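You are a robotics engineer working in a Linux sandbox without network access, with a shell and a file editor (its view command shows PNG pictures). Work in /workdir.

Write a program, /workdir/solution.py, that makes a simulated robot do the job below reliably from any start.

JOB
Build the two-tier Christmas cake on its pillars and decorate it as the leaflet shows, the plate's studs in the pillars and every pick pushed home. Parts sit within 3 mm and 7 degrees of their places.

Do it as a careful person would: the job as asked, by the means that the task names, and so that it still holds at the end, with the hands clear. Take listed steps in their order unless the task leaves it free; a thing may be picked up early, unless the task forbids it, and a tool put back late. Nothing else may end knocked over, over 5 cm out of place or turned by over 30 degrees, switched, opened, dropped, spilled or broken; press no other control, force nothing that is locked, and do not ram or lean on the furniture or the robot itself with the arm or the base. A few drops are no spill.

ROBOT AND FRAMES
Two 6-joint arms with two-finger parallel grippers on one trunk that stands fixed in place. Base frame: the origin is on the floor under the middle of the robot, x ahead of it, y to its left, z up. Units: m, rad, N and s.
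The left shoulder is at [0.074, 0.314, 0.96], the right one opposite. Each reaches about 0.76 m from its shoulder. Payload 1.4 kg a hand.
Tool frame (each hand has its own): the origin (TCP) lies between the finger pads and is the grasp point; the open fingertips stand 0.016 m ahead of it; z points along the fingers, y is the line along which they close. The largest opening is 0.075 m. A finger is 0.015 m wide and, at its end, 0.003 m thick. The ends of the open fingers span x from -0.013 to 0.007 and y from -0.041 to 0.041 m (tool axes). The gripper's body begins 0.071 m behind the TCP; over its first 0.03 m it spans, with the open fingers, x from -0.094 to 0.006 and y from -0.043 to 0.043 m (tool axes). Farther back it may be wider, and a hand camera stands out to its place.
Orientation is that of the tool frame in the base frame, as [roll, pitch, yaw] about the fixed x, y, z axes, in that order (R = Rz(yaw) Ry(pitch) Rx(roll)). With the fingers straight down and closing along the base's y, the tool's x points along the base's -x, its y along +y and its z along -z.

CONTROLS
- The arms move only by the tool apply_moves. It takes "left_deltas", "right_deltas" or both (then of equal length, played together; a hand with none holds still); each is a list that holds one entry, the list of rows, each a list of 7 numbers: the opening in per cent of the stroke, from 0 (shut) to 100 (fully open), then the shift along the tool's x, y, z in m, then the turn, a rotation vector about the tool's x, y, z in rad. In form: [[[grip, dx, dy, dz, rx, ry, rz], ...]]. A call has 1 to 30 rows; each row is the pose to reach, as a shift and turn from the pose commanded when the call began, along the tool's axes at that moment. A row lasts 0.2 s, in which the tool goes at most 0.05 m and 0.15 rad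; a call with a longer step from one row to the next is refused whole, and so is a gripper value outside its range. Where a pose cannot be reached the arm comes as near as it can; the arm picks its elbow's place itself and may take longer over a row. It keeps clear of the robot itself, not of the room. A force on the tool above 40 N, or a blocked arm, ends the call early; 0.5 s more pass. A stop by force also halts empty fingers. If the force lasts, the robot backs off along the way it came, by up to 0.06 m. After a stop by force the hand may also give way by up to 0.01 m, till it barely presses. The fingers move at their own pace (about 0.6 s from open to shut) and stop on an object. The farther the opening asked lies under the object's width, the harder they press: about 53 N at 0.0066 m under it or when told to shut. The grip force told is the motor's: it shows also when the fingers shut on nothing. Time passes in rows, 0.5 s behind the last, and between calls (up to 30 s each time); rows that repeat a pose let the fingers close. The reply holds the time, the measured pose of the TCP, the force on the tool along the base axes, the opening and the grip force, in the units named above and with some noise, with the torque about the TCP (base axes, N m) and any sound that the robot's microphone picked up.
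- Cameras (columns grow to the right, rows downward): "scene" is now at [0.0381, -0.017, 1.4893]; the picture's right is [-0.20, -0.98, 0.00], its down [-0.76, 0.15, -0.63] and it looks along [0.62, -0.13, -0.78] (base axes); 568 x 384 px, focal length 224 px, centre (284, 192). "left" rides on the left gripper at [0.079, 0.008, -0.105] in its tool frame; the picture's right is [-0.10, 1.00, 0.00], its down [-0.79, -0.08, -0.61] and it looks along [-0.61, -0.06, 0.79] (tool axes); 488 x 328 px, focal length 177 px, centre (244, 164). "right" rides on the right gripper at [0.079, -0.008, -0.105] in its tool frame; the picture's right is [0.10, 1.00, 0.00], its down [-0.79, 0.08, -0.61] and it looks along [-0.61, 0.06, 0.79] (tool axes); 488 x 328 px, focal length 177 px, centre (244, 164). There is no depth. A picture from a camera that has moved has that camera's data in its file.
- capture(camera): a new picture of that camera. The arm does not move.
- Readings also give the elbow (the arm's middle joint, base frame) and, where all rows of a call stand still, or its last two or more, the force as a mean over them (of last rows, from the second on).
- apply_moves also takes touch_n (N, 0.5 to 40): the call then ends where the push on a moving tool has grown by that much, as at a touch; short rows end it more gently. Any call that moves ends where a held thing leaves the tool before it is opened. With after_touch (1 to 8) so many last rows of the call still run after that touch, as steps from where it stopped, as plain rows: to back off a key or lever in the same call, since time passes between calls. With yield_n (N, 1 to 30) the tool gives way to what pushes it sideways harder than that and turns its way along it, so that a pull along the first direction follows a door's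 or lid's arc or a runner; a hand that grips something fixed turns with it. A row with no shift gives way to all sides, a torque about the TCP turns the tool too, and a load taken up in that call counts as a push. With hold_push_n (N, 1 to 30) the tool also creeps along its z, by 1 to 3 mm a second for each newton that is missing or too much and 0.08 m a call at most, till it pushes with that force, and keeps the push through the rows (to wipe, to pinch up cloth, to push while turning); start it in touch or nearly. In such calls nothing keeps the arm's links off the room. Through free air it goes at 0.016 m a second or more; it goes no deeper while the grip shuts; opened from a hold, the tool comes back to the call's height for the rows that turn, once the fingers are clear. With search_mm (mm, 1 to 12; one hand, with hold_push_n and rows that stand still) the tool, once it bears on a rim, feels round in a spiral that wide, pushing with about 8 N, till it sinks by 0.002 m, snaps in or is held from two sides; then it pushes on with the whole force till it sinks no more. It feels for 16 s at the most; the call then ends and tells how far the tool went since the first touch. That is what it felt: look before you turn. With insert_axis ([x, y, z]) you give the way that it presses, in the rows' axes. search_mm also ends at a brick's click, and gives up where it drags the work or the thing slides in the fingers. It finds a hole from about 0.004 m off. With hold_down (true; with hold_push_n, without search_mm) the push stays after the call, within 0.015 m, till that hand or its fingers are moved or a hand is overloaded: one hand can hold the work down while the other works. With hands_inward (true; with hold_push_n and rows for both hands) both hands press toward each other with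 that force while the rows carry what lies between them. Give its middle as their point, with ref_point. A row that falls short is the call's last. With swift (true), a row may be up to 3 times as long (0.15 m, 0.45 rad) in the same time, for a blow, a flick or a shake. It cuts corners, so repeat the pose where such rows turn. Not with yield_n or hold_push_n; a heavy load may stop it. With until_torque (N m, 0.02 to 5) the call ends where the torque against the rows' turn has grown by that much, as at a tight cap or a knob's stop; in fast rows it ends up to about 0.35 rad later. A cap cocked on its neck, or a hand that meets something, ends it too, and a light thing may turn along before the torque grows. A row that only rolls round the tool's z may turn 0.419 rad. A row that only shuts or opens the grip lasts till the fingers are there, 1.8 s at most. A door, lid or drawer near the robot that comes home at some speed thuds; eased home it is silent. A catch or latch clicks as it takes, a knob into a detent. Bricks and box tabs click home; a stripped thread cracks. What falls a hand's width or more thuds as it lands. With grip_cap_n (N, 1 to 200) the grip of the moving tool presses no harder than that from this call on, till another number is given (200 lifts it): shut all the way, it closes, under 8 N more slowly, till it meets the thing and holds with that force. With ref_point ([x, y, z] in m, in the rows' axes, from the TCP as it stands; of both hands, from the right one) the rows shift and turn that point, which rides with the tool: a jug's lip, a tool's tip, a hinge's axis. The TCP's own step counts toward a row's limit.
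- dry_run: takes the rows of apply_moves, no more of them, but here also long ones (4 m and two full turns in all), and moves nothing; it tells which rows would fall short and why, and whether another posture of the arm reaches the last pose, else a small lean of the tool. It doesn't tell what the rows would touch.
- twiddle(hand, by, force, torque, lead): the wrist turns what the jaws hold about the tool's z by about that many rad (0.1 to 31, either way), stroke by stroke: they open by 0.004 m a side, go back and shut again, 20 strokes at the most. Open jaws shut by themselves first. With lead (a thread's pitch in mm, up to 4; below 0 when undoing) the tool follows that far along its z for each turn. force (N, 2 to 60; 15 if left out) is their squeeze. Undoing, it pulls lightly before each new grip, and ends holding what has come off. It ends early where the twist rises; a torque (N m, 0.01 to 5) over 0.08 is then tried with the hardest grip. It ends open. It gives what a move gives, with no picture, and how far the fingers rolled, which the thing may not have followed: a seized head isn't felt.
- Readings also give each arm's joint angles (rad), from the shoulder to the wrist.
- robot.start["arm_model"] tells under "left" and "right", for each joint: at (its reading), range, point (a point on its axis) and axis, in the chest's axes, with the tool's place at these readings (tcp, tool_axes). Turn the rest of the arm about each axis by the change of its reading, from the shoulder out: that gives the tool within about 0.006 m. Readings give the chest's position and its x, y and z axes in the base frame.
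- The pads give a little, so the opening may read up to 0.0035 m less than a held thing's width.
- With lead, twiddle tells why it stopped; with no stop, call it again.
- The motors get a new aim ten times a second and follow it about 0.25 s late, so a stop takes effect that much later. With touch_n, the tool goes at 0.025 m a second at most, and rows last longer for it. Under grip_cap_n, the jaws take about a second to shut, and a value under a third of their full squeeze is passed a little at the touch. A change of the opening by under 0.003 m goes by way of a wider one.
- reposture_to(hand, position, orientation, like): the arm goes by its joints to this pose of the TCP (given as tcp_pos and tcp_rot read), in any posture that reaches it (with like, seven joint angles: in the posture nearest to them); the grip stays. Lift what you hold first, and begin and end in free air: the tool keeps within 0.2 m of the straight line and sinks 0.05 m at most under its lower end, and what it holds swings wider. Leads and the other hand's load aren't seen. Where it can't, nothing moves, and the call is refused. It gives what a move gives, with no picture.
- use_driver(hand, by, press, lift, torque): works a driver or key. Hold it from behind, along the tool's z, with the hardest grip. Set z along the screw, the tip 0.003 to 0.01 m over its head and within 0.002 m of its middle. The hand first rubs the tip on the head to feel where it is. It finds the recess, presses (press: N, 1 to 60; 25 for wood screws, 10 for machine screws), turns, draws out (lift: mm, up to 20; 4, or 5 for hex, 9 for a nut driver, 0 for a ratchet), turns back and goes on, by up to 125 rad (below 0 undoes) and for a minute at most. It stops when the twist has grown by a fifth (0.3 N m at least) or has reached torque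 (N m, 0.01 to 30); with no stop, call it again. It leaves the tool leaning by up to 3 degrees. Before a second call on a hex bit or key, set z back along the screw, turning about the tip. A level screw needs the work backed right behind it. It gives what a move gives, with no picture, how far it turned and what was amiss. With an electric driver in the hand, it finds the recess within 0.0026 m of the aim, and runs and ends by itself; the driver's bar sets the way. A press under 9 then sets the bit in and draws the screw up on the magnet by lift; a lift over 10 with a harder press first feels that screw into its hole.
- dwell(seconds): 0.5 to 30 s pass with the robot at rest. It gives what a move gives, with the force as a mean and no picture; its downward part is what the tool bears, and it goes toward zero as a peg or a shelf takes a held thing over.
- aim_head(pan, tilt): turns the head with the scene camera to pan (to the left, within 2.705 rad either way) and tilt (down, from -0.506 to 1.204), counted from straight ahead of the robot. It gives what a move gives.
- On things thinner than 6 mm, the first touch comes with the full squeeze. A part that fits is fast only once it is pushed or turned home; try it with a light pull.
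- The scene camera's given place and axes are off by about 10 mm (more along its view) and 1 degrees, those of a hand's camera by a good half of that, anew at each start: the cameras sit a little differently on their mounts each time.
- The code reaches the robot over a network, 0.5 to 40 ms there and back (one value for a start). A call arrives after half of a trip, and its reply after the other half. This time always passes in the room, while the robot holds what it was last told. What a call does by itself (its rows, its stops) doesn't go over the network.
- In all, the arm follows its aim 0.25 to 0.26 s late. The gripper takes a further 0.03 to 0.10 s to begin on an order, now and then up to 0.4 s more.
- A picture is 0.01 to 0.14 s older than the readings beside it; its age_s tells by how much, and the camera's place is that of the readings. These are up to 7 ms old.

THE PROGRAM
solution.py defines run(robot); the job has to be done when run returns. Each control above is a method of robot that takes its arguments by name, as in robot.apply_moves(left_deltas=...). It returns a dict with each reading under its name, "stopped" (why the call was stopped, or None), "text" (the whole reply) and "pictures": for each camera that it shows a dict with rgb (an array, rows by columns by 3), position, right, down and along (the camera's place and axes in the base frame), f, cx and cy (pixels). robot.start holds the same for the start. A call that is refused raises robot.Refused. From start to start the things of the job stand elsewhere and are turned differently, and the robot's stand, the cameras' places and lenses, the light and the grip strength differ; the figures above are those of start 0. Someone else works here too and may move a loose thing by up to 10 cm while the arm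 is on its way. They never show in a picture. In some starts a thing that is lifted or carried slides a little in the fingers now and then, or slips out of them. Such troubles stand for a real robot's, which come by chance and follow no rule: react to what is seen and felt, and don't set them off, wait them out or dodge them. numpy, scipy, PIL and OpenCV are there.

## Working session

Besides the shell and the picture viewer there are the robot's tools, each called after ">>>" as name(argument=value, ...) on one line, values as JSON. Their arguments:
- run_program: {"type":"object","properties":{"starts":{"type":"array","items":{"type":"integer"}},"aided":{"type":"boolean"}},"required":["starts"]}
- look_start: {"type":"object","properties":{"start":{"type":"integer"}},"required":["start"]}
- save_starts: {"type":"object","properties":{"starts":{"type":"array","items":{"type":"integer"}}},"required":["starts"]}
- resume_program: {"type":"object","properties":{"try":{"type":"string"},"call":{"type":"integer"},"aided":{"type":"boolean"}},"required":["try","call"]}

Start 0 reads:
time: 0.0
left_tcp_pos: [0.2185, 0.5055, 0.9894]
left_tcp_rot: [3.137, -0.005, -3.133]
left_force: [0.5, 1.1, -0.3]
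left_moment: [-0.01, -0.03, 0.02]
left_opening: 0.0751
left_finger_force: 0.0
left_joint angles: [-0.789, 0.063, 0.0, 1.723, 1.354, 1.578, -0.78]
left_elbow: [0.086, 0.326, 1.2232]
right_tcp_pos: [0.2687, -0.0549, 0.9908]
right_tcp_rot: [3.138, 0.007, -3.131]
right_force: [-0.5, -0.5, 0.3]
right_moment: [0.0, 0.04, -0.02]
right_opening: 0.0751
right_finger_force: 0.1
right_joint angles: [0.771, 0.305, 0.0, 1.428, 1.401, 1.573, 0.763]
right_elbow: [0.131, -0.2309, 1.2122]
chest position: [0.0, 0.0, 0.96]
chest axes: [[1.0, 0.0, 0.0], [0.0, 1.0, 0.0], [0.0, 0.0, 1.0]]
head pan, tilt: [-0.199, 0.887]
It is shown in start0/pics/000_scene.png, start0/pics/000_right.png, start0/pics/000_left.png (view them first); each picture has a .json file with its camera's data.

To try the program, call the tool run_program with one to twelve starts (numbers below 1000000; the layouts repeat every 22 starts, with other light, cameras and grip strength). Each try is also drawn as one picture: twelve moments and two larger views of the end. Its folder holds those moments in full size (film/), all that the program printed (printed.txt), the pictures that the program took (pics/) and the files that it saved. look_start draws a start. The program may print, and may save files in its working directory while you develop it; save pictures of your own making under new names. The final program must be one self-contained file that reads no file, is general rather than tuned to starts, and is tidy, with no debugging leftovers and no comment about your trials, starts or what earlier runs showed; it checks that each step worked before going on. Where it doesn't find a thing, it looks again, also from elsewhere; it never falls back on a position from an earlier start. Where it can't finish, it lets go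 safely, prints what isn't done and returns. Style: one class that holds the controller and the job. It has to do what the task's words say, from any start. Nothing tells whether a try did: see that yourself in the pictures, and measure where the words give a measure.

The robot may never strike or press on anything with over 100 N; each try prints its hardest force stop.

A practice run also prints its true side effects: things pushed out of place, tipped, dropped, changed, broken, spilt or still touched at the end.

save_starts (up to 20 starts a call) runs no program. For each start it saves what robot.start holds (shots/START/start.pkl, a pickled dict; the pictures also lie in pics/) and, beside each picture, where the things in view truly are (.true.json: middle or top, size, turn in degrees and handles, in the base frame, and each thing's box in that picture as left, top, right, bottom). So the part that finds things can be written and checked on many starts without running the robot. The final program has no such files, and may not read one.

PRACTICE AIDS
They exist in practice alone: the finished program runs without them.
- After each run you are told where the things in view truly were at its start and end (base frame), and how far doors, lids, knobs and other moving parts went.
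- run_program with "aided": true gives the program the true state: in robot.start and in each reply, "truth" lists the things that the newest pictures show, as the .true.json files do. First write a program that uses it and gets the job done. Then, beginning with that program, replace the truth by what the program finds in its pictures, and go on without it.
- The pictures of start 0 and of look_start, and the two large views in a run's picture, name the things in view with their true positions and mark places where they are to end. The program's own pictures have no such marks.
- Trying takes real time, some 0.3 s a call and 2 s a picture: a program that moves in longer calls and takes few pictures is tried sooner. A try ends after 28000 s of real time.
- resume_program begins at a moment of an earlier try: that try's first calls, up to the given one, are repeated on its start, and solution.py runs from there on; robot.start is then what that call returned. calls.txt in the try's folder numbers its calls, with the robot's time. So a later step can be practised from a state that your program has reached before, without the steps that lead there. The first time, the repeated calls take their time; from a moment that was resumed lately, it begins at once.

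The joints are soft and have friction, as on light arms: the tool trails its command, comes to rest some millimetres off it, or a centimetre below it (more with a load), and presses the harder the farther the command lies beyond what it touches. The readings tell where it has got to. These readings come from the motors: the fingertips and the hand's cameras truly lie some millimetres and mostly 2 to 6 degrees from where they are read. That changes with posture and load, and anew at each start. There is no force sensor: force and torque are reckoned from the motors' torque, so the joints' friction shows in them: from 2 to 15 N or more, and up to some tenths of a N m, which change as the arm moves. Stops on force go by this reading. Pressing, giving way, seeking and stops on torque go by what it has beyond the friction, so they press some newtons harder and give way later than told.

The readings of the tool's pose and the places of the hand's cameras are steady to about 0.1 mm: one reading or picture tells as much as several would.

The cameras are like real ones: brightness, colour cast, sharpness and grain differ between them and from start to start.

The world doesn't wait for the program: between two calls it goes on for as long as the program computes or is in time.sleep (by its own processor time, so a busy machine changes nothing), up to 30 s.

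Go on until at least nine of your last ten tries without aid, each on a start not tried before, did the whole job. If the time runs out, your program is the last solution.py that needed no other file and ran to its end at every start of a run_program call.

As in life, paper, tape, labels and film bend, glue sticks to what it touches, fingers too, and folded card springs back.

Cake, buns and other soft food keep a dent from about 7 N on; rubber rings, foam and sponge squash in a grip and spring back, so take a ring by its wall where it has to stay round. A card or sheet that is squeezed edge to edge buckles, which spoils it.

```bash
cd /workdir; ls -laR . | head -50; nproc; free -g; python3 -V; pip list 2>/dev/null | head -50; cat start0/pics/*.json
```

```text
.:
total 16
drwxr-xr-x  4 agent agent 4096 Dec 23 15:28 .
drwxr-xr-x 22 root  root  4096 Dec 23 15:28 ..
drwxr-xr-x  2 agent agent 4096 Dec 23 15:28 pics
drwxr-xr-x  3 agent agent 4096 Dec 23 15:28 start0

./pics:
total 8
drwxr-xr-x 2 agent agent 4096 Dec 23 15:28 .
drwxr-xr-x 4 agent agent 4096 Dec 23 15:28 ..

./start0:
total 12
drwxr-xr-x 3 agent agent 4096 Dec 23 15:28 .
drwxr-xr-x 4 agent agent 4096 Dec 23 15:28 ..
drwxr-xr-x 2 agent agent 4096 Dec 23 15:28 pics

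./start0/pics:
total 756
drwxr-xr-x 2 agent agent   4096 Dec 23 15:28 .
drwxr-xr-x 3 agent agent   4096 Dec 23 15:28 ..
-rw-r--r-- 1 agent agent    197 Jan  1  1970 000_left.json
-rw-r--r-- 1 agent agent 217119 Jan  1  1970 000_left.png
-rw-r--r-- 1 agent agent    198 Jan  1  1970 000_right.json
-rw-r--r-- 1 agent agent 221627 Jan  1  1970 000_right.png
-rw-r--r-- 1 agent agent    198 Jan  1  1970 000_scene.json
-rw-r--r-- 1 agent agent 304961 Jan  1  1970 000_scene.png
2
               total        used        free      shared  buff/cache   available
Mem:               3           0           3           0           0           3
Swap:              0           0           0
Python 3.13.15
{"position": [0.1396, 0.5117, 1.0943], "right": [0.0884, 0.9961, 0.005], "down": [0.7914, -0.0733, 0.6069], "along": [0.605, -0.0497, -0.7947], "f": 177.0, "cx": 244.0, "cy": 164.0, "age_s": 0.042}{"position": [0.189, -0.0634, 1.0945], "right": [-0.1076, 0.9942, 0.0029], "down": [0.7829, 0.0829, 0.6167], "along": [0.6129, 0.0686, -0.7873], "f": 177.0, "cx": 244.0, "cy": 164.0, "age_s": 0.029}{"position": [0.0381, -0.017, 1.4893], "right": [-0.1984, -0.9801, 0.0], "down": [-0.7599, 0.1538, -0.6316], "along": [0.6191, -0.1253, -0.7753], "f": 223.6, "cx": 284.0, "cy": 192.0, "age_s": 0.05}
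```

View /workdir/start0/pics/000_scene.png

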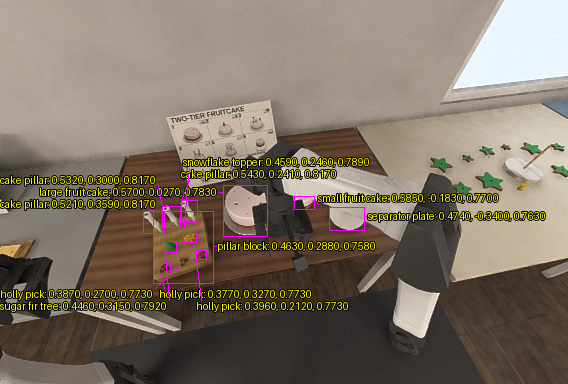

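View /workdir/start0/pics/000_right.png

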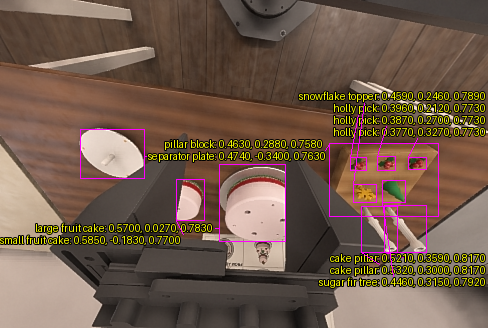

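View /workdir/start0/pics/000_left.png

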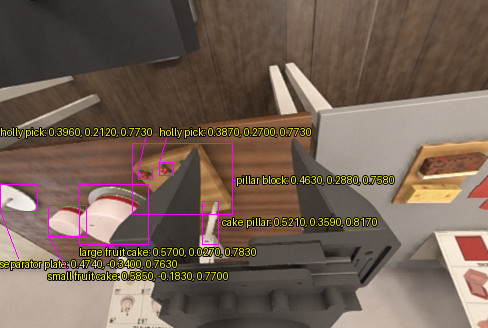

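>>> save_starts(starts=[0,1,2,3,4,5,6,7,8,9,10,11,12,13,14,15,16,17,18,19])

```text
shots/0: start.pkl, pics/000_scene.true.json, pics/000_right.true.json, pics/000_left.true.json
shots/1: start.pkl, pics/000_scene.true.json, pics/000_right.true.json, pics/000_left.true.json
shots/2: start.pkl, pics/000_scene.true.json, pics/000_right.true.json, pics/000_left.true.json
shots/3: start.pkl, pics/000_scene.true.json, pics/000_right.true.json, pics/000_left.true.json
shots/4: start.pkl, pics/000_scene.true.json, pics/000_right.true.json, pics/000_left.true.json
shots/5: start.pkl, pics/000_scene.true.json, pics/000_right.true.json, pics/000_left.true.json
shots/6: start.pkl, pics/000_scene.true.json, pics/000_right.true.json, pics/000_left.true.json
shots/7: start.pkl, pics/000_scene.true.json, pics/000_right.true.json, pics/000_left.true.json
shots/8: start.pkl, pics/000_scene.true.json, pics/000_right.true.json, pics/000_left.true.json
shots/9: start.pkl, pics/000_scene.true.json, pics/000_right.true.json, pics/000_left.true.json
shots/10: start.pkl, pics/000_scene.true.json, pics/000_right.true.json, pics/000_left.true.json
shots/11: start.pkl, pics/000_scene.true.json, pics/000_right.true.json, pics/000_left.true.json
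shots/12: start.pkl, pics/000_scene.true.json, pics/000_right.true.json, pics/000_left.true.json
shots/13: start.pkl, pics/000_scene.true.json, pics/000_right.true.json, pics/000_left.true.json
shots/14: start.pkl, pics/000_scene.true.json, pics/000_right.true.json, pics/000_left.true.json
shots/15: start.pkl, pics/000_scene.true.json, pics/000_right.true.json, pics/000_left.true.json
shots/16: start.pkl, pics/000_scene.true.json, pics/000_right.true.json, pics/000_left.true.json
shots/17: start.pkl, pics/000_scene.true.json, pics/000_right.true.json, pics/000_left.true.json
shots/18: start.pkl, pics/000_scene.true.json, pics/000_right.true.json, pics/000_left.true.json
shots/19: start.pkl, pics/000_scene.true.json, pics/000_right.true.json, pics/000_left.true.json
```

>>> look_start(start=1)

```text
time: 0.0
left_tcp_pos: [0.2399, 0.4849, 1.027]
left_tcp_rot: [3.138, 0.002, -3.133]
left_force: [-0.4, -0.5, 0.2]
left_moment: [0.0, -0.02, -0.01]
left_opening: 0.075
left_finger_force: 0.0
left_joint angles: [-0.689, 0.08, 0.0, 1.553, 1.503, 1.574, -0.681]
left_elbow: [0.092, 0.326, 1.223]
right_tcp_pos: [0.3125, -0.1177, 0.9909]
right_tcp_rot: [3.129, 0.003, -3.133]
right_force: [-0.4, 0.4, 0.0]
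right_moment: [0.0, 0.02, 0.0]
right_opening: 0.075
right_finger_force: 0.0
right_joint angles: [0.548, 0.288, 0.0, 1.45, 1.395, 1.562, 0.539]
right_elbow: [0.1409, -0.2512, 1.213]
chest position: [0.0, -0.0, 0.9601]
chest axes: [[1.0, 0.0, 0.0], [0.0, 1.0, 0.0], [0.0, 0.0, 1.0]]
head pan, tilt: [-0.082, 0.89]
pictures: runs/002_start1/pics/000_scene.png, runs/002_start1/pics/000_right.png, runs/002_start1/pics/000_left.png
```

View /workdir/runs/002_start1/pics/000_scene.png

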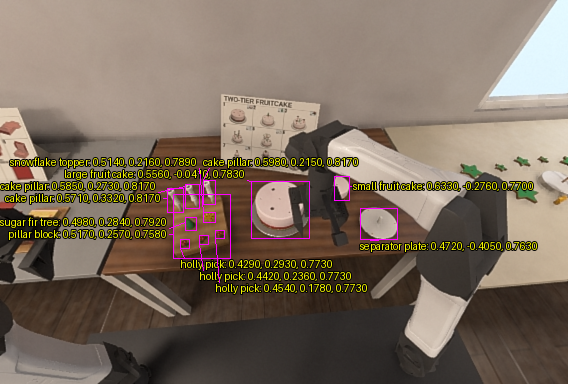

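```bash
cd /workdir; cat > /tmp/lay.py <<'E'
import json,pickle,numpy as np,cv2
for s in range(20):
    T={}
    things=[]
    for c in ['scene','right','left']:
        for t in json.load(open(f'shots/{s}/pics/000_{c}.true.json'))['things']:
            T[(t['name'],tuple(t['centre']))]=t
    st=pickle.load(open(f'shots/{s}/start.pkl','rb'))
    print(s,'L',st['left_tcp_pos'],'R',st['right_tcp_pos'],st['chest position'],st['head pan, tilt'],[round(st['pictures'][c]['f'],1) for c in ['scene','left','right']])
    for k in sorted(T):
        t=T[k]
        if t['name'] in('cake pillar','holly pick') and s>2: continue
        print('    ',t['name'],t['centre'],t['size'],t['yaw'],t['foot_top_z'], t.get('handles',''))
ims=[cv2.imread(f'shots/{s}/pics/000_scene.png') for s in range(20)]
for k in range(2):
    rows=[np.hstack(ims[k*9+i*3:k*9+i*3+3]) for i in range(3)]
    cv2.imwrite(f'/tmp/m{k}.png',np.vstack(rows))
E
python3 /tmp/lay.py
```

```text
0 L [0.2185, 0.5055, 0.9894] R [0.2687, -0.0549, 0.9908] [0.0, 0.0, 0.96] [-0.199, 0.887] [223.6, 177.0, 177.0]
     cake pillar [0.521, 0.359, 0.817] [0.022, 0.022, 0.144] -79.0 [0.745, 0.889] 
     cake pillar [0.532, 0.3, 0.817] [0.022, 0.022, 0.144] -79.0 [0.745, 0.889] 
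     cake pillar [0.543, 0.241, 0.817] [0.022, 0.022, 0.144] -79.0 [0.745, 0.889] 
     holly pick [0.377, 0.327, 0.773] [0.033, 0.032, 0.034] -79.0 [0.756, 0.79] 
     holly pick [0.387, 0.27, 0.773] [0.033, 0.032, 0.034] -39.0 [0.756, 0.79] 
     holly pick [0.396, 0.212, 0.773] [0.033, 0.032, 0.034] 1.0 [0.756, 0.79] 
     large fruit cake [0.57, 0.027, 0.783] [0.23, 0.23, 0.087] -101.0 [0.74, 0.827] 
     pillar block [0.463, 0.288, 0.758] [0.18, 0.21, 0.036] -79.0 [0.74, 0.776] 
     separator plate [0.474, -0.34, 0.763] [0.136, 0.136, 0.047] -71.0 [0.74, 0.787] 
     small fruit cake [0.585, -0.183, 0.77] [0.1, 0.1, 0.06] -85.0 [0.74, 0.8] 
     snowflake topper [0.459, 0.246, 0.789] [0.036, 0.012, 0.067] -79.0 [0.756, 0.823] 
     sugar fir tree [0.446, 0.315, 0.792] [0.032, 0.032, 0.072] -79.0 [0.756, 0.828] 
1 L [0.2399, 0.4849, 1.027] R [0.3125, -0.1177, 0.9909] [0.0, -0.0, 0.9601] [-0.082, 0.89] [229.6, 177.0, 177.0]
     cake pillar [0.571, 0.332, 0.817] [0.022, 0.022, 0.144] -77.0 [0.745, 0.889] 
     cake pillar [0.585, 0.273, 0.817] [0.022, 0.022, 0.144] -77.0 [0.745, 0.889] 
     cake pillar [0.598, 0.215, 0.817] [0.022, 0.022, 0.144] -77.0 [0.745, 0.889] 
     holly pick [0.429, 0.293, 0.773] [0.033, 0.032, 0.034] -77.0 [0.756, 0.79] 
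     holly pick [0.442, 0.236, 0.773] [0.033, 0.032, 0.034] -37.0 [0.756, 0.79] 
     holly pick [0.454, 0.178, 0.773] [0.033, 0.032, 0.034] 3.0 [0.756, 0.79] 
     large fruit cake [0.556, -0.041, 0.783] [0.23, 0.23, 0.087] -65.0 [0.74, 0.827] 
     pillar block [0.517, 0.257, 0.758] [0.18, 0.21, 0.036] -77.0 [0.74, 0.776] 
     separator plate [0.472, -0.405, 0.763] [0.136, 0.136, 0.047] -70.0 [0.74, 0.787] 
     small fruit cake [0.633, -0.276, 0.77] [0.1, 0.1, 0.06] -95.0 [0.74, 0.8] 
     snowflake topper [0.514, 0.216, 0.789] [0.036, 0.012, 0.067] -77.0 [0.756, 0.823] 
     sugar fir tree [0.498, 0.284, 0.792] [0.032, 0.032, 0.072] -77.0 [0.756, 0.828] 
2 L [0.3195, 0.2288, 0.9909] R [0.2845, -0.4206, 0.9885] [0.0001, -0.0, 0.96] [-0.152, 0.993] [253.3, 177.0, 177.0]
     cake pillar [0.59, 0.179, 0.817] [0.022, 0.022, 0.144] -111.0 [0.745, 0.889] 
     cake pillar [0.612, 0.235, 0.817] [0.022, 0.022, 0.144] -111.0 [0.745, 0.889] 
     cake pillar [0.634, 0.291, 0.817] [0.022, 0.022, 0.144] -111.0 [0.745, 0.889] 
     holly pick [0.45, 0.232, 0.773] [0.033, 0.032, 0.034] -31.0 [0.756, 0.79] 
     holly pick [0.473, 0.286, 0.773] [0.033, 0.032, 0.034] -71.0 [0.756, 0.79] 
     holly pick [0.495, 0.34, 0.773] [0.033, 0.032, 0.034] -111.0 [0.756, 0.79] 
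     large fruit cake [0.598, -0.034, 0.783] [0.23, 0.23, 0.087] -73.0 [0.74, 0.827] 
     pillar block [0.547, 0.261, 0.758] [0.18, 0.21, 0.036] -111.0 [0.74, 0.776] 
     separator plate [0.466, -0.339, 0.763] [0.136, 0.136, 0.047] -94.0 [0.74, 0.787] 
     small fruit cake [0.717, -0.264, 0.77] [0.1, 0.1, 0.06] -73.0 [0.74, 0.8] 
     snowflake topper [0.521, 0.228, 0.789] [0.036, 0.012, 0.067] -111.0 [0.756, 0.823] 
     sugar fir tree [0.546, 0.293, 0.792] [0.032, 0.032, 0.072] -111.0 [0.756, 0.828] 
3 L [0.3163, 0.2372, 0.9906] R [0.2847, -0.4204, 0.9876] [0.0, 0.0, 0.9601] [0.019, 0.969] [218.9, 177.0, 177.0]
     large fruit cake [0.551, -0.042, 0.783] [0.23, 0.23, 0.087] -107.0 [0.74, 0.827] 
     pillar block [0.512, 0.249, 0.758] [0.18, 0.21, 0.036] -109.0 [0.74, 0.776] 
     separator plate [0.488, -0.303, 0.763] [0.136, 0.136, 0.047] -106.0 [0.74, 0.787] 
     small fruit cake [0.671, -0.292, 0.77] [0.1, 0.1, 0.06] -128.0 [0.74, 0.8] 
     snowflake topper [0.488, 0.215, 0.789] [0.036, 0.012, 0.067] -109.0 [0.756, 0.823] 
     sugar fir tree [0.511, 0.282, 0.792] [0.032, 0.032, 0.072] -109.0 [0.756, 0.828] 
4 L [0.2424, 0.481, 0.989] R [0.3138, -0.1142, 0.9912] [0.0, 0.0, 0.9598] [0.0, 0.972] [215.4, 177.0, 177.0]
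     large fruit cake [0.539, -0.044, 0.783] [0.23, 0.23, 0.087] -70.0 [0.74, 0.827] 
     pillar block [0.537, 0.243, 0.758] [0.18, 0.21, 0.036] -87.0 [0.74, 0.776] 
     separator plate [0.541, -0.447, 0.763] [0.136, 0.136, 0.047] -102.0 [0.74, 0.787] 
     small fruit cake [0.679, -0.271, 0.77] [0.1, 0.1, 0.06] -102.0 [0.74, 0.8] 
     snowflake topper [0.527, 0.203, 0.789] [0.036, 0.012, 0.067] -87.0 [0.756, 0.823] 
     sugar fir tree [0.524, 0.273, 0.792] [0.032, 0.032, 0.072] -87.0 [0.756, 0.828] 
5 L [0.2394, 0.4894, 0.99] R [0.2771, -0.4327, 0.9895] [-0.0001, -0.0001, 0.9601] [-0.209, 0.904] [285.2, 177.0, 177.0]
     large fruit cake [0.564, -0.054, 0.783] [0.23, 0.23, 0.087] -108.0 [0.74, 0.827] 
     pillar block [0.512, 0.258, 0.758] [0.18, 0.21, 0.036] -85.0 [0.74, 0.776] 
     separator plate [0.463, -0.41, 0.763] [0.136, 0.136, 0.047] -98.0 [0.74, 0.787] 
     small fruit cake [0.627, -0.3, 0.77] [0.1, 0.1, 0.06] -74.0 [0.74, 0.8] 
     snowflake topper [0.504, 0.217, 0.789] [0.036, 0.012, 0.067] -85.0 [0.756, 0.823] 
     sugar fir tree [0.498, 0.287, 0.792] [0.032, 0.032, 0.072] -85.0 [0.756, 0.828] 
6 L [0.2492, 0.4771, 0.9888] R [0.2705, -0.4448, 1.0124] [0.0, 0.0001, 0.9601] [-0.304, 1.145] [230.8, 177.0, 177.0]
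     large fruit cake [0.617, -0.05, 0.783] [0.23, 0.23, 0.087] -87.0 [0.74, 0.827] 
     separator plate [0.483, -0.381, 0.763] [0.136, 0.136, 0.047] -127.0 [0.74, 0.787] 
     small fruit cake [0.66, -0.263, 0.77] [0.1, 0.1, 0.06] -72.0 [0.74, 0.8] 
     snowflake topper [0.53, 0.155, 0.789] [0.036, 0.012, 0.067] -99.0 [0.756, 0.823] 
     sugar fir tree [0.541, 0.224, 0.792] [0.032, 0.032, 0.072] -99.0 [0.756, 0.828] 
7 L [0.3223, 0.2314, 0.9905] R [0.2682, -0.0621, 0.9907] [-0.0, -0.0001, 0.9601] [-0.112, 0.965] [294.1, 177.0, 177.0]
     large fruit cake [0.538, -0.015, 0.783] [0.23, 0.23, 0.087] -97.0 [0.74, 0.827] 
     pillar block [0.528, 0.252, 0.758] [0.18, 0.21, 0.036] -90.0 [0.74, 0.776] 
     separator plate [0.478, -0.338, 0.763] [0.136, 0.136, 0.047] -85.0 [0.74, 0.787] 
     small fruit cake [0.679, -0.235, 0.77] [0.1, 0.1, 0.06] -55.0 [0.74, 0.8] 
     snowflake topper [0.516, 0.212, 0.789] [0.036, 0.012, 0.067] -90.0 [0.756, 0.823] 
     sugar fir tree [0.516, 0.282, 0.792] [0.032, 0.032, 0.072] -90.0 [0.756, 0.828] 
8 L [0.2379, 0.4866, 1.0107] R [0.2791, -0.4332, 0.9889] [-0.0, 0.0002, 0.96] [-0.134, 0.963] [252.6, 177.0, 177.0]
     large fruit cake [0.568, -0.075, 0.783] [0.23, 0.23, 0.087] -85.0 [0.74, 0.827] 
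     separator plate [0.47, -0.36, 0.763] [0.136, 0.136, 0.047] -107.0 [0.74, 0.787] 
     small fruit cake [0.632, -0.303, 0.77] [0.1, 0.1, 0.06] -74.0 [0.74, 0.8] 
     snowflake topper [0.54, 0.214, 0.789] [0.036, 0.012, 0.067] -97.0 [0.756, 0.823] 
     sugar fir tree [0.549, 0.284, 0.792] [0.032, 0.032, 0.072] -97.0 [0.756, 0.828] 
9 L [0.2442, 0.4803, 0.9882] R [0.3144, -0.1165, 0.9907] [-0.0002, 0.0001, 0.9601] [-0.016, 0.888] [216.2, 177.0, 177.0]
     large fruit cake [0.575, -0.053, 0.783] [0.23, 0.23, 0.087] -89.0 [0.74, 0.827] 
     separator plate [0.531, -0.439, 0.763] [0.136, 0.136, 0.047] -121.0 [0.74, 0.787] 
     small fruit cake [0.664, -0.27, 0.77] [0.1, 0.1, 0.06] -79.0 [0.74, 0.8] 
     snowflake topper [0.542, 0.187, 0.789] [0.036, 0.012, 0.067] -102.0 [0.756, 0.823] 
     sugar fir tree [0.556, 0.256, 0.792] [0.032, 0.032, 0.072] -102.0 [0.756, 0.828] 
10 L [0.319, 0.2362, 0.9905] R [0.2885, -0.4132, 0.9886] [-0.0, 0.0, 0.96] [-0.056, 0.983] [248.4, 177.0, 177.0]
     large fruit cake [0.577, 0.008, 0.783] [0.23, 0.23, 0.087] -103.0 [0.74, 0.827] 
     pillar block [0.515, 0.269, 0.758] [0.18, 0.21, 0.036] -100.0 [0.74, 0.776] 
     separator plate [0.477, -0.314, 0.763] [0.136, 0.136, 0.047] -91.0 [0.74, 0.787] 
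     small fruit cake [0.64, -0.24, 0.77] [0.1, 0.1, 0.06] -78.0 [0.74, 0.8] 
     snowflake topper [0.497, 0.231, 0.789] [0.036, 0.012, 0.067] -100.0 [0.756, 0.823] 
     sugar fir tree [0.509, 0.3, 0.792] [0.032, 0.032, 0.072] -100.0 [0.756, 0.828] 
11 L [0.2476, 0.4763, 0.9886] R [0.2695, -0.4434, 0.9885] [0.0001, -0.0001, 0.9598] [0.012, 0.949] [224.4, 177.0, 177.0]
     large fruit cake [0.543, -0.044, 0.783] [0.23, 0.23, 0.087] -97.0 [0.74, 0.827] 
     pillar block [0.54, 0.246, 0.758] [0.18, 0.21, 0.036] -62.0 [0.74, 0.776] 
     separator plate [0.525, -0.454, 0.763] [0.136, 0.136, 0.047] -108.0 [0.74, 0.787] 
     small fruit cake [0.674, -0.285, 0.77] [0.1, 0.1, 0.06] -89.0 [0.74, 0.8] 
     snowflake topper [0.548, 0.205, 0.789] [0.036, 0.012, 0.067] -62.0 [0.756, 0.823] 
     sugar fir tree [0.515, 0.267, 0.792] [0.032, 0.032, 0.072] -62.0 [0.756, 0.828] 
12 L [0.2383, 0.4902, 0.989] R [0.3137, -0.1164, 0.9909] [0.0001, 0.0001, 0.9599] [-0.293, 1.129] [234.4, 177.0, 177.0]
     large fruit cake [0.618, -0.038, 0.783] [0.23, 0.23, 0.087] -98.0 [0.74, 0.827] 
     separator plate [0.519, -0.444, 0.763] [0.136, 0.136, 0.047] -92.0 [0.74, 0.787] 
     small fruit cake [0.603, -0.243, 0.77] [0.1, 0.1, 0.06] -87.0 [0.74, 0.8] 
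     snowflake topper [0.539, 0.218, 0.789] [0.036, 0.012, 0.067] -106.0 [0.756, 0.823] 
     sugar fir tree [0.559, 0.285, 0.792] [0.032, 0.032, 0.072] -106.0 [0.756, 0.828] 
13 L [0.3089, 0.249, 0.9904] R [0.2894, -0.4166, 0.9896] [-0.0, 0.0, 0.9602] [-0.033, 0.929] [235.3, 177.0, 177.0]
     large fruit cake [0.627, 0.015, 0.783] [0.23, 0.23, 0.087] -112.0 [0.74, 0.827] 
     pillar block [0.508, 0.289, 0.758] [0.18, 0.21, 0.036] -90.0 [0.74, 0.776] 
     separator plate [0.476, -0.385, 0.763] [0.136, 0.136, 0.047] -55.0 [0.74, 0.787] 
     small fruit cake [0.661, -0.222, 0.77] [0.1, 0.1, 0.06] -98.0 [0.74, 0.8] 
     snowflake topper [0.496, 0.249, 0.789] [0.036, 0.012, 0.067] -90.0 [0.756, 0.823] 
     sugar fir tree [0.496, 0.319, 0.792] [0.032, 0.032, 0.072] -90.0 [0.756, 0.828] 
14 L [0.2262, 0.4951, 0.9885] R [0.2661, -0.0594, 0.9908] [0.0001, 0.0001, 0.9599] [-0.012, 1.018] [269.2, 177.0, 177.0]
     large fruit cake [0.541, -0.016, 0.783] [0.23, 0.23, 0.087] -95.0 [0.74, 0.827] 
     pillar block [0.54, 0.269, 0.758] [0.18, 0.21, 0.036] -116.0 [0.74, 0.776] 
     separator plate [0.526, -0.436, 0.763] [0.136, 0.136, 0.047] -103.0 [0.74, 0.787] 
     small fruit cake [0.476, -0.247, 0.77] [0.1, 0.1, 0.06] -121.0 [0.74, 0.8] 
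     snowflake topper [0.512, 0.238, 0.789] [0.036, 0.012, 0.067] -116.0 [0.756, 0.823] 
     sugar fir tree [0.543, 0.301, 0.792] [0.032, 0.032, 0.072] -116.0 [0.756, 0.828] 
15 L [0.3363, 0.209, 0.9904] R [0.2659, -0.0634, 0.9908] [-0.0, -0.0002, 0.9602] [-0.155, 0.97] [287.1, 177.0, 177.0]
     large fruit cake [0.55, -0.026, 0.783] [0.23, 0.23, 0.087] -102.0 [0.74, 0.827] 
     pillar block [0.547, 0.231, 0.758] [0.18, 0.21, 0.036] -89.0 [0.74, 0.776] 
     separator plate [0.528, -0.431, 0.763] [0.136, 0.136, 0.047] -91.0 [0.74, 0.787] 
     small fruit cake [0.693, -0.277, 0.77] [0.1, 0.1, 0.06] -116.0 [0.74, 0.8] 
     snowflake topper [0.536, 0.191, 0.789] [0.036, 0.012, 0.067] -89.0 [0.756, 0.823] 
     sugar fir tree [0.535, 0.261, 0.792] [0.032, 0.032, 0.072] -89.0 [0.756, 0.828] 
16 L [0.2359, 0.4886, 0.9895] R [0.2556, -0.0954, 1.0245] [0.0001, -0.0002, 0.9599] [-0.271, 0.949] [228.6, 177.0, 177.0]
     large fruit cake [0.541, -0.041, 0.783] [0.23, 0.23, 0.087] -78.0 [0.74, 0.827] 
     pillar block [0.533, 0.242, 0.758] [0.18, 0.21, 0.036] -93.0 [0.74, 0.776] 
     separator plate [0.473, -0.371, 0.763] [0.136, 0.136, 0.047] -79.0 [0.74, 0.787] 
     small fruit cake [0.698, -0.271, 0.77] [0.1, 0.1, 0.06] -109.0 [0.74, 0.8] 
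     snowflake topper [0.519, 0.203, 0.789] [0.036, 0.012, 0.067] -93.0 [0.756, 0.823] 
     sugar fir tree [0.523, 0.273, 0.792] [0.032, 0.032, 0.072] -93.0 [0.756, 0.828] 
17 L [0.2519, 0.4679, 0.989] R [0.2644, -0.4501, 1.0106] [0.0001, -0.0001, 0.96] [-0.054, 0.838] [211.6, 177.0, 177.0]
     large fruit cake [0.596, -0.071, 0.783] [0.23, 0.23, 0.087] -83.0 [0.74, 0.827] 
     separator plate [0.542, -0.444, 0.763] [0.136, 0.136, 0.047] -88.0 [0.74, 0.787] 
     small fruit cake [0.647, -0.292, 0.77] [0.1, 0.1, 0.06] -81.0 [0.74, 0.8] 
     snowflake topper [0.536, 0.156, 0.789] [0.036, 0.012, 0.067] -92.0 [0.756, 0.823] 
     sugar fir tree [0.538, 0.226, 0.792] [0.032, 0.032, 0.072] -92.0 [0.756, 0.828] 
18 L [0.2324, 0.4858, 1.0317] R [0.2797, -0.4287, 0.989] [0.0, 0.0001, 0.96] [-0.175, 0.859] [279.7, 177.0, 177.0]
     large fruit cake [0.594, -0.033, 0.783] [0.23, 0.23, 0.087] -99.0 [0.74, 0.827] 
     pillar block [0.512, 0.251, 0.758] [0.18, 0.21, 0.036] -108.0 [0.74, 0.776] 
     separator plate [0.528, -0.443, 0.763] [0.136, 0.136, 0.047] -76.0 [0.74, 0.787] 
     small fruit cake [0.65, -0.253, 0.77] [0.1, 0.1, 0.06] -93.0 [0.74, 0.8] 
     snowflake topper [0.488, 0.217, 0.789] [0.036, 0.012, 0.067] -108.0 [0.756, 0.823] 
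     sugar fir tree [0.51, 0.284, 0.792] [0.032, 0.032, 0.072] -108.0 [0.756, 0.828] 
19 L [0.2272, 0.4962, 1.0181] R [0.2853, -0.4191, 0.9898] [-0.0001, -0.0, 0.9602] [-0.113, 0.895] [261.9, 177.0, 177.0]
     large fruit cake [0.555, -0.025, 0.783] [0.23, 0.23, 0.087] -102.0 [0.74, 0.827] 
     separator plate [0.521, -0.29, 0.763] [0.136, 0.136, 0.047] -108.0 [0.74, 0.787] 
     small fruit cake [0.698, -0.244, 0.77] [0.1, 0.1, 0.06] -60.0 [0.74, 0.8] 
     snowflake topper [0.511, 0.217, 0.789] [0.036, 0.012, 0.067] -103.0 [0.756, 0.823] 
     sugar fir tree [0.526, 0.286, 0.792] [0.032, 0.032, 0.072] -103.0 [0.756, 0.828] 
```

View /tmp/m0.png

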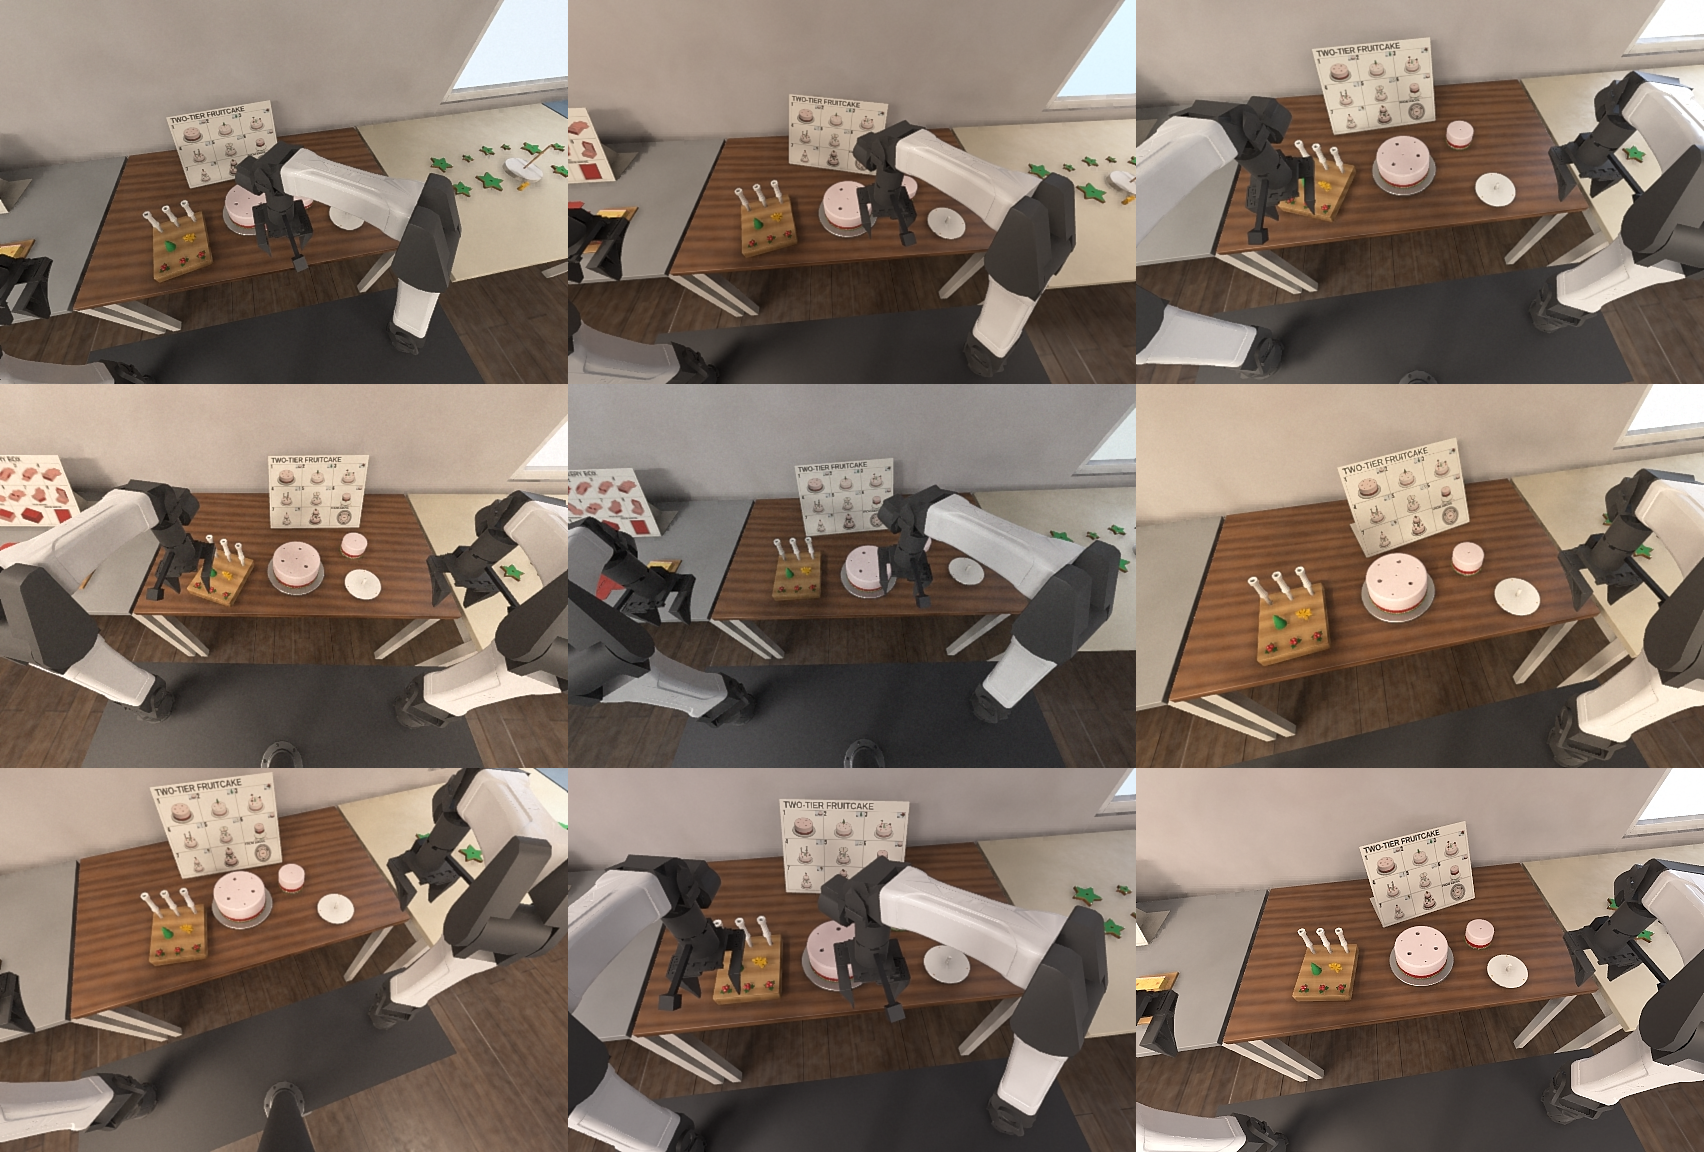

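```bash
cd /workdir; mkdir -p dev; cat > /tmp/a.py <<'E'
import pickle,numpy as np,cv2
st=pickle.load(open('shots/5/start.pkl','rb'))
p=st['pictures']['scene']
def ray(u,v): 
    d=p['along']+p['right']*(u-p['cx'])/p['f']+p['down']*(v-p['cy'])/p['f']; return d
def hit(u,v,z):
    d=ray(u,v); return p['position']+d*(z-p['position'][2])/d[2]
print(hit(229,173,.74),hit(334,139,.74))
for z in (.9,.95,1.0): print(hit(202,81,z),hit(320,55,z))
im=cv2.imread('shots/5/pics/000_scene.png')[40:300,80:440]
cv2.imwrite('/tmp/z.png',cv2.resize(im,None,fx=4,fy=4,interpolation=cv2.INTER_CUBIC))
E
python3 /tmp/a.py
```

```text
[0.73669708 0.03122879 0.74      ] [ 0.83017542 -0.38677696  0.74      ]
[1.07734424 0.07775376 0.9       ] [ 1.1779297 -0.4163638  0.9      ]
[0.98886259 0.06963695 0.95      ] [ 1.08089486 -0.38246382  0.95      ]
[0.90038094 0.06152013 1.        ] [ 0.98386002 -0.34856383  1.        ]
```

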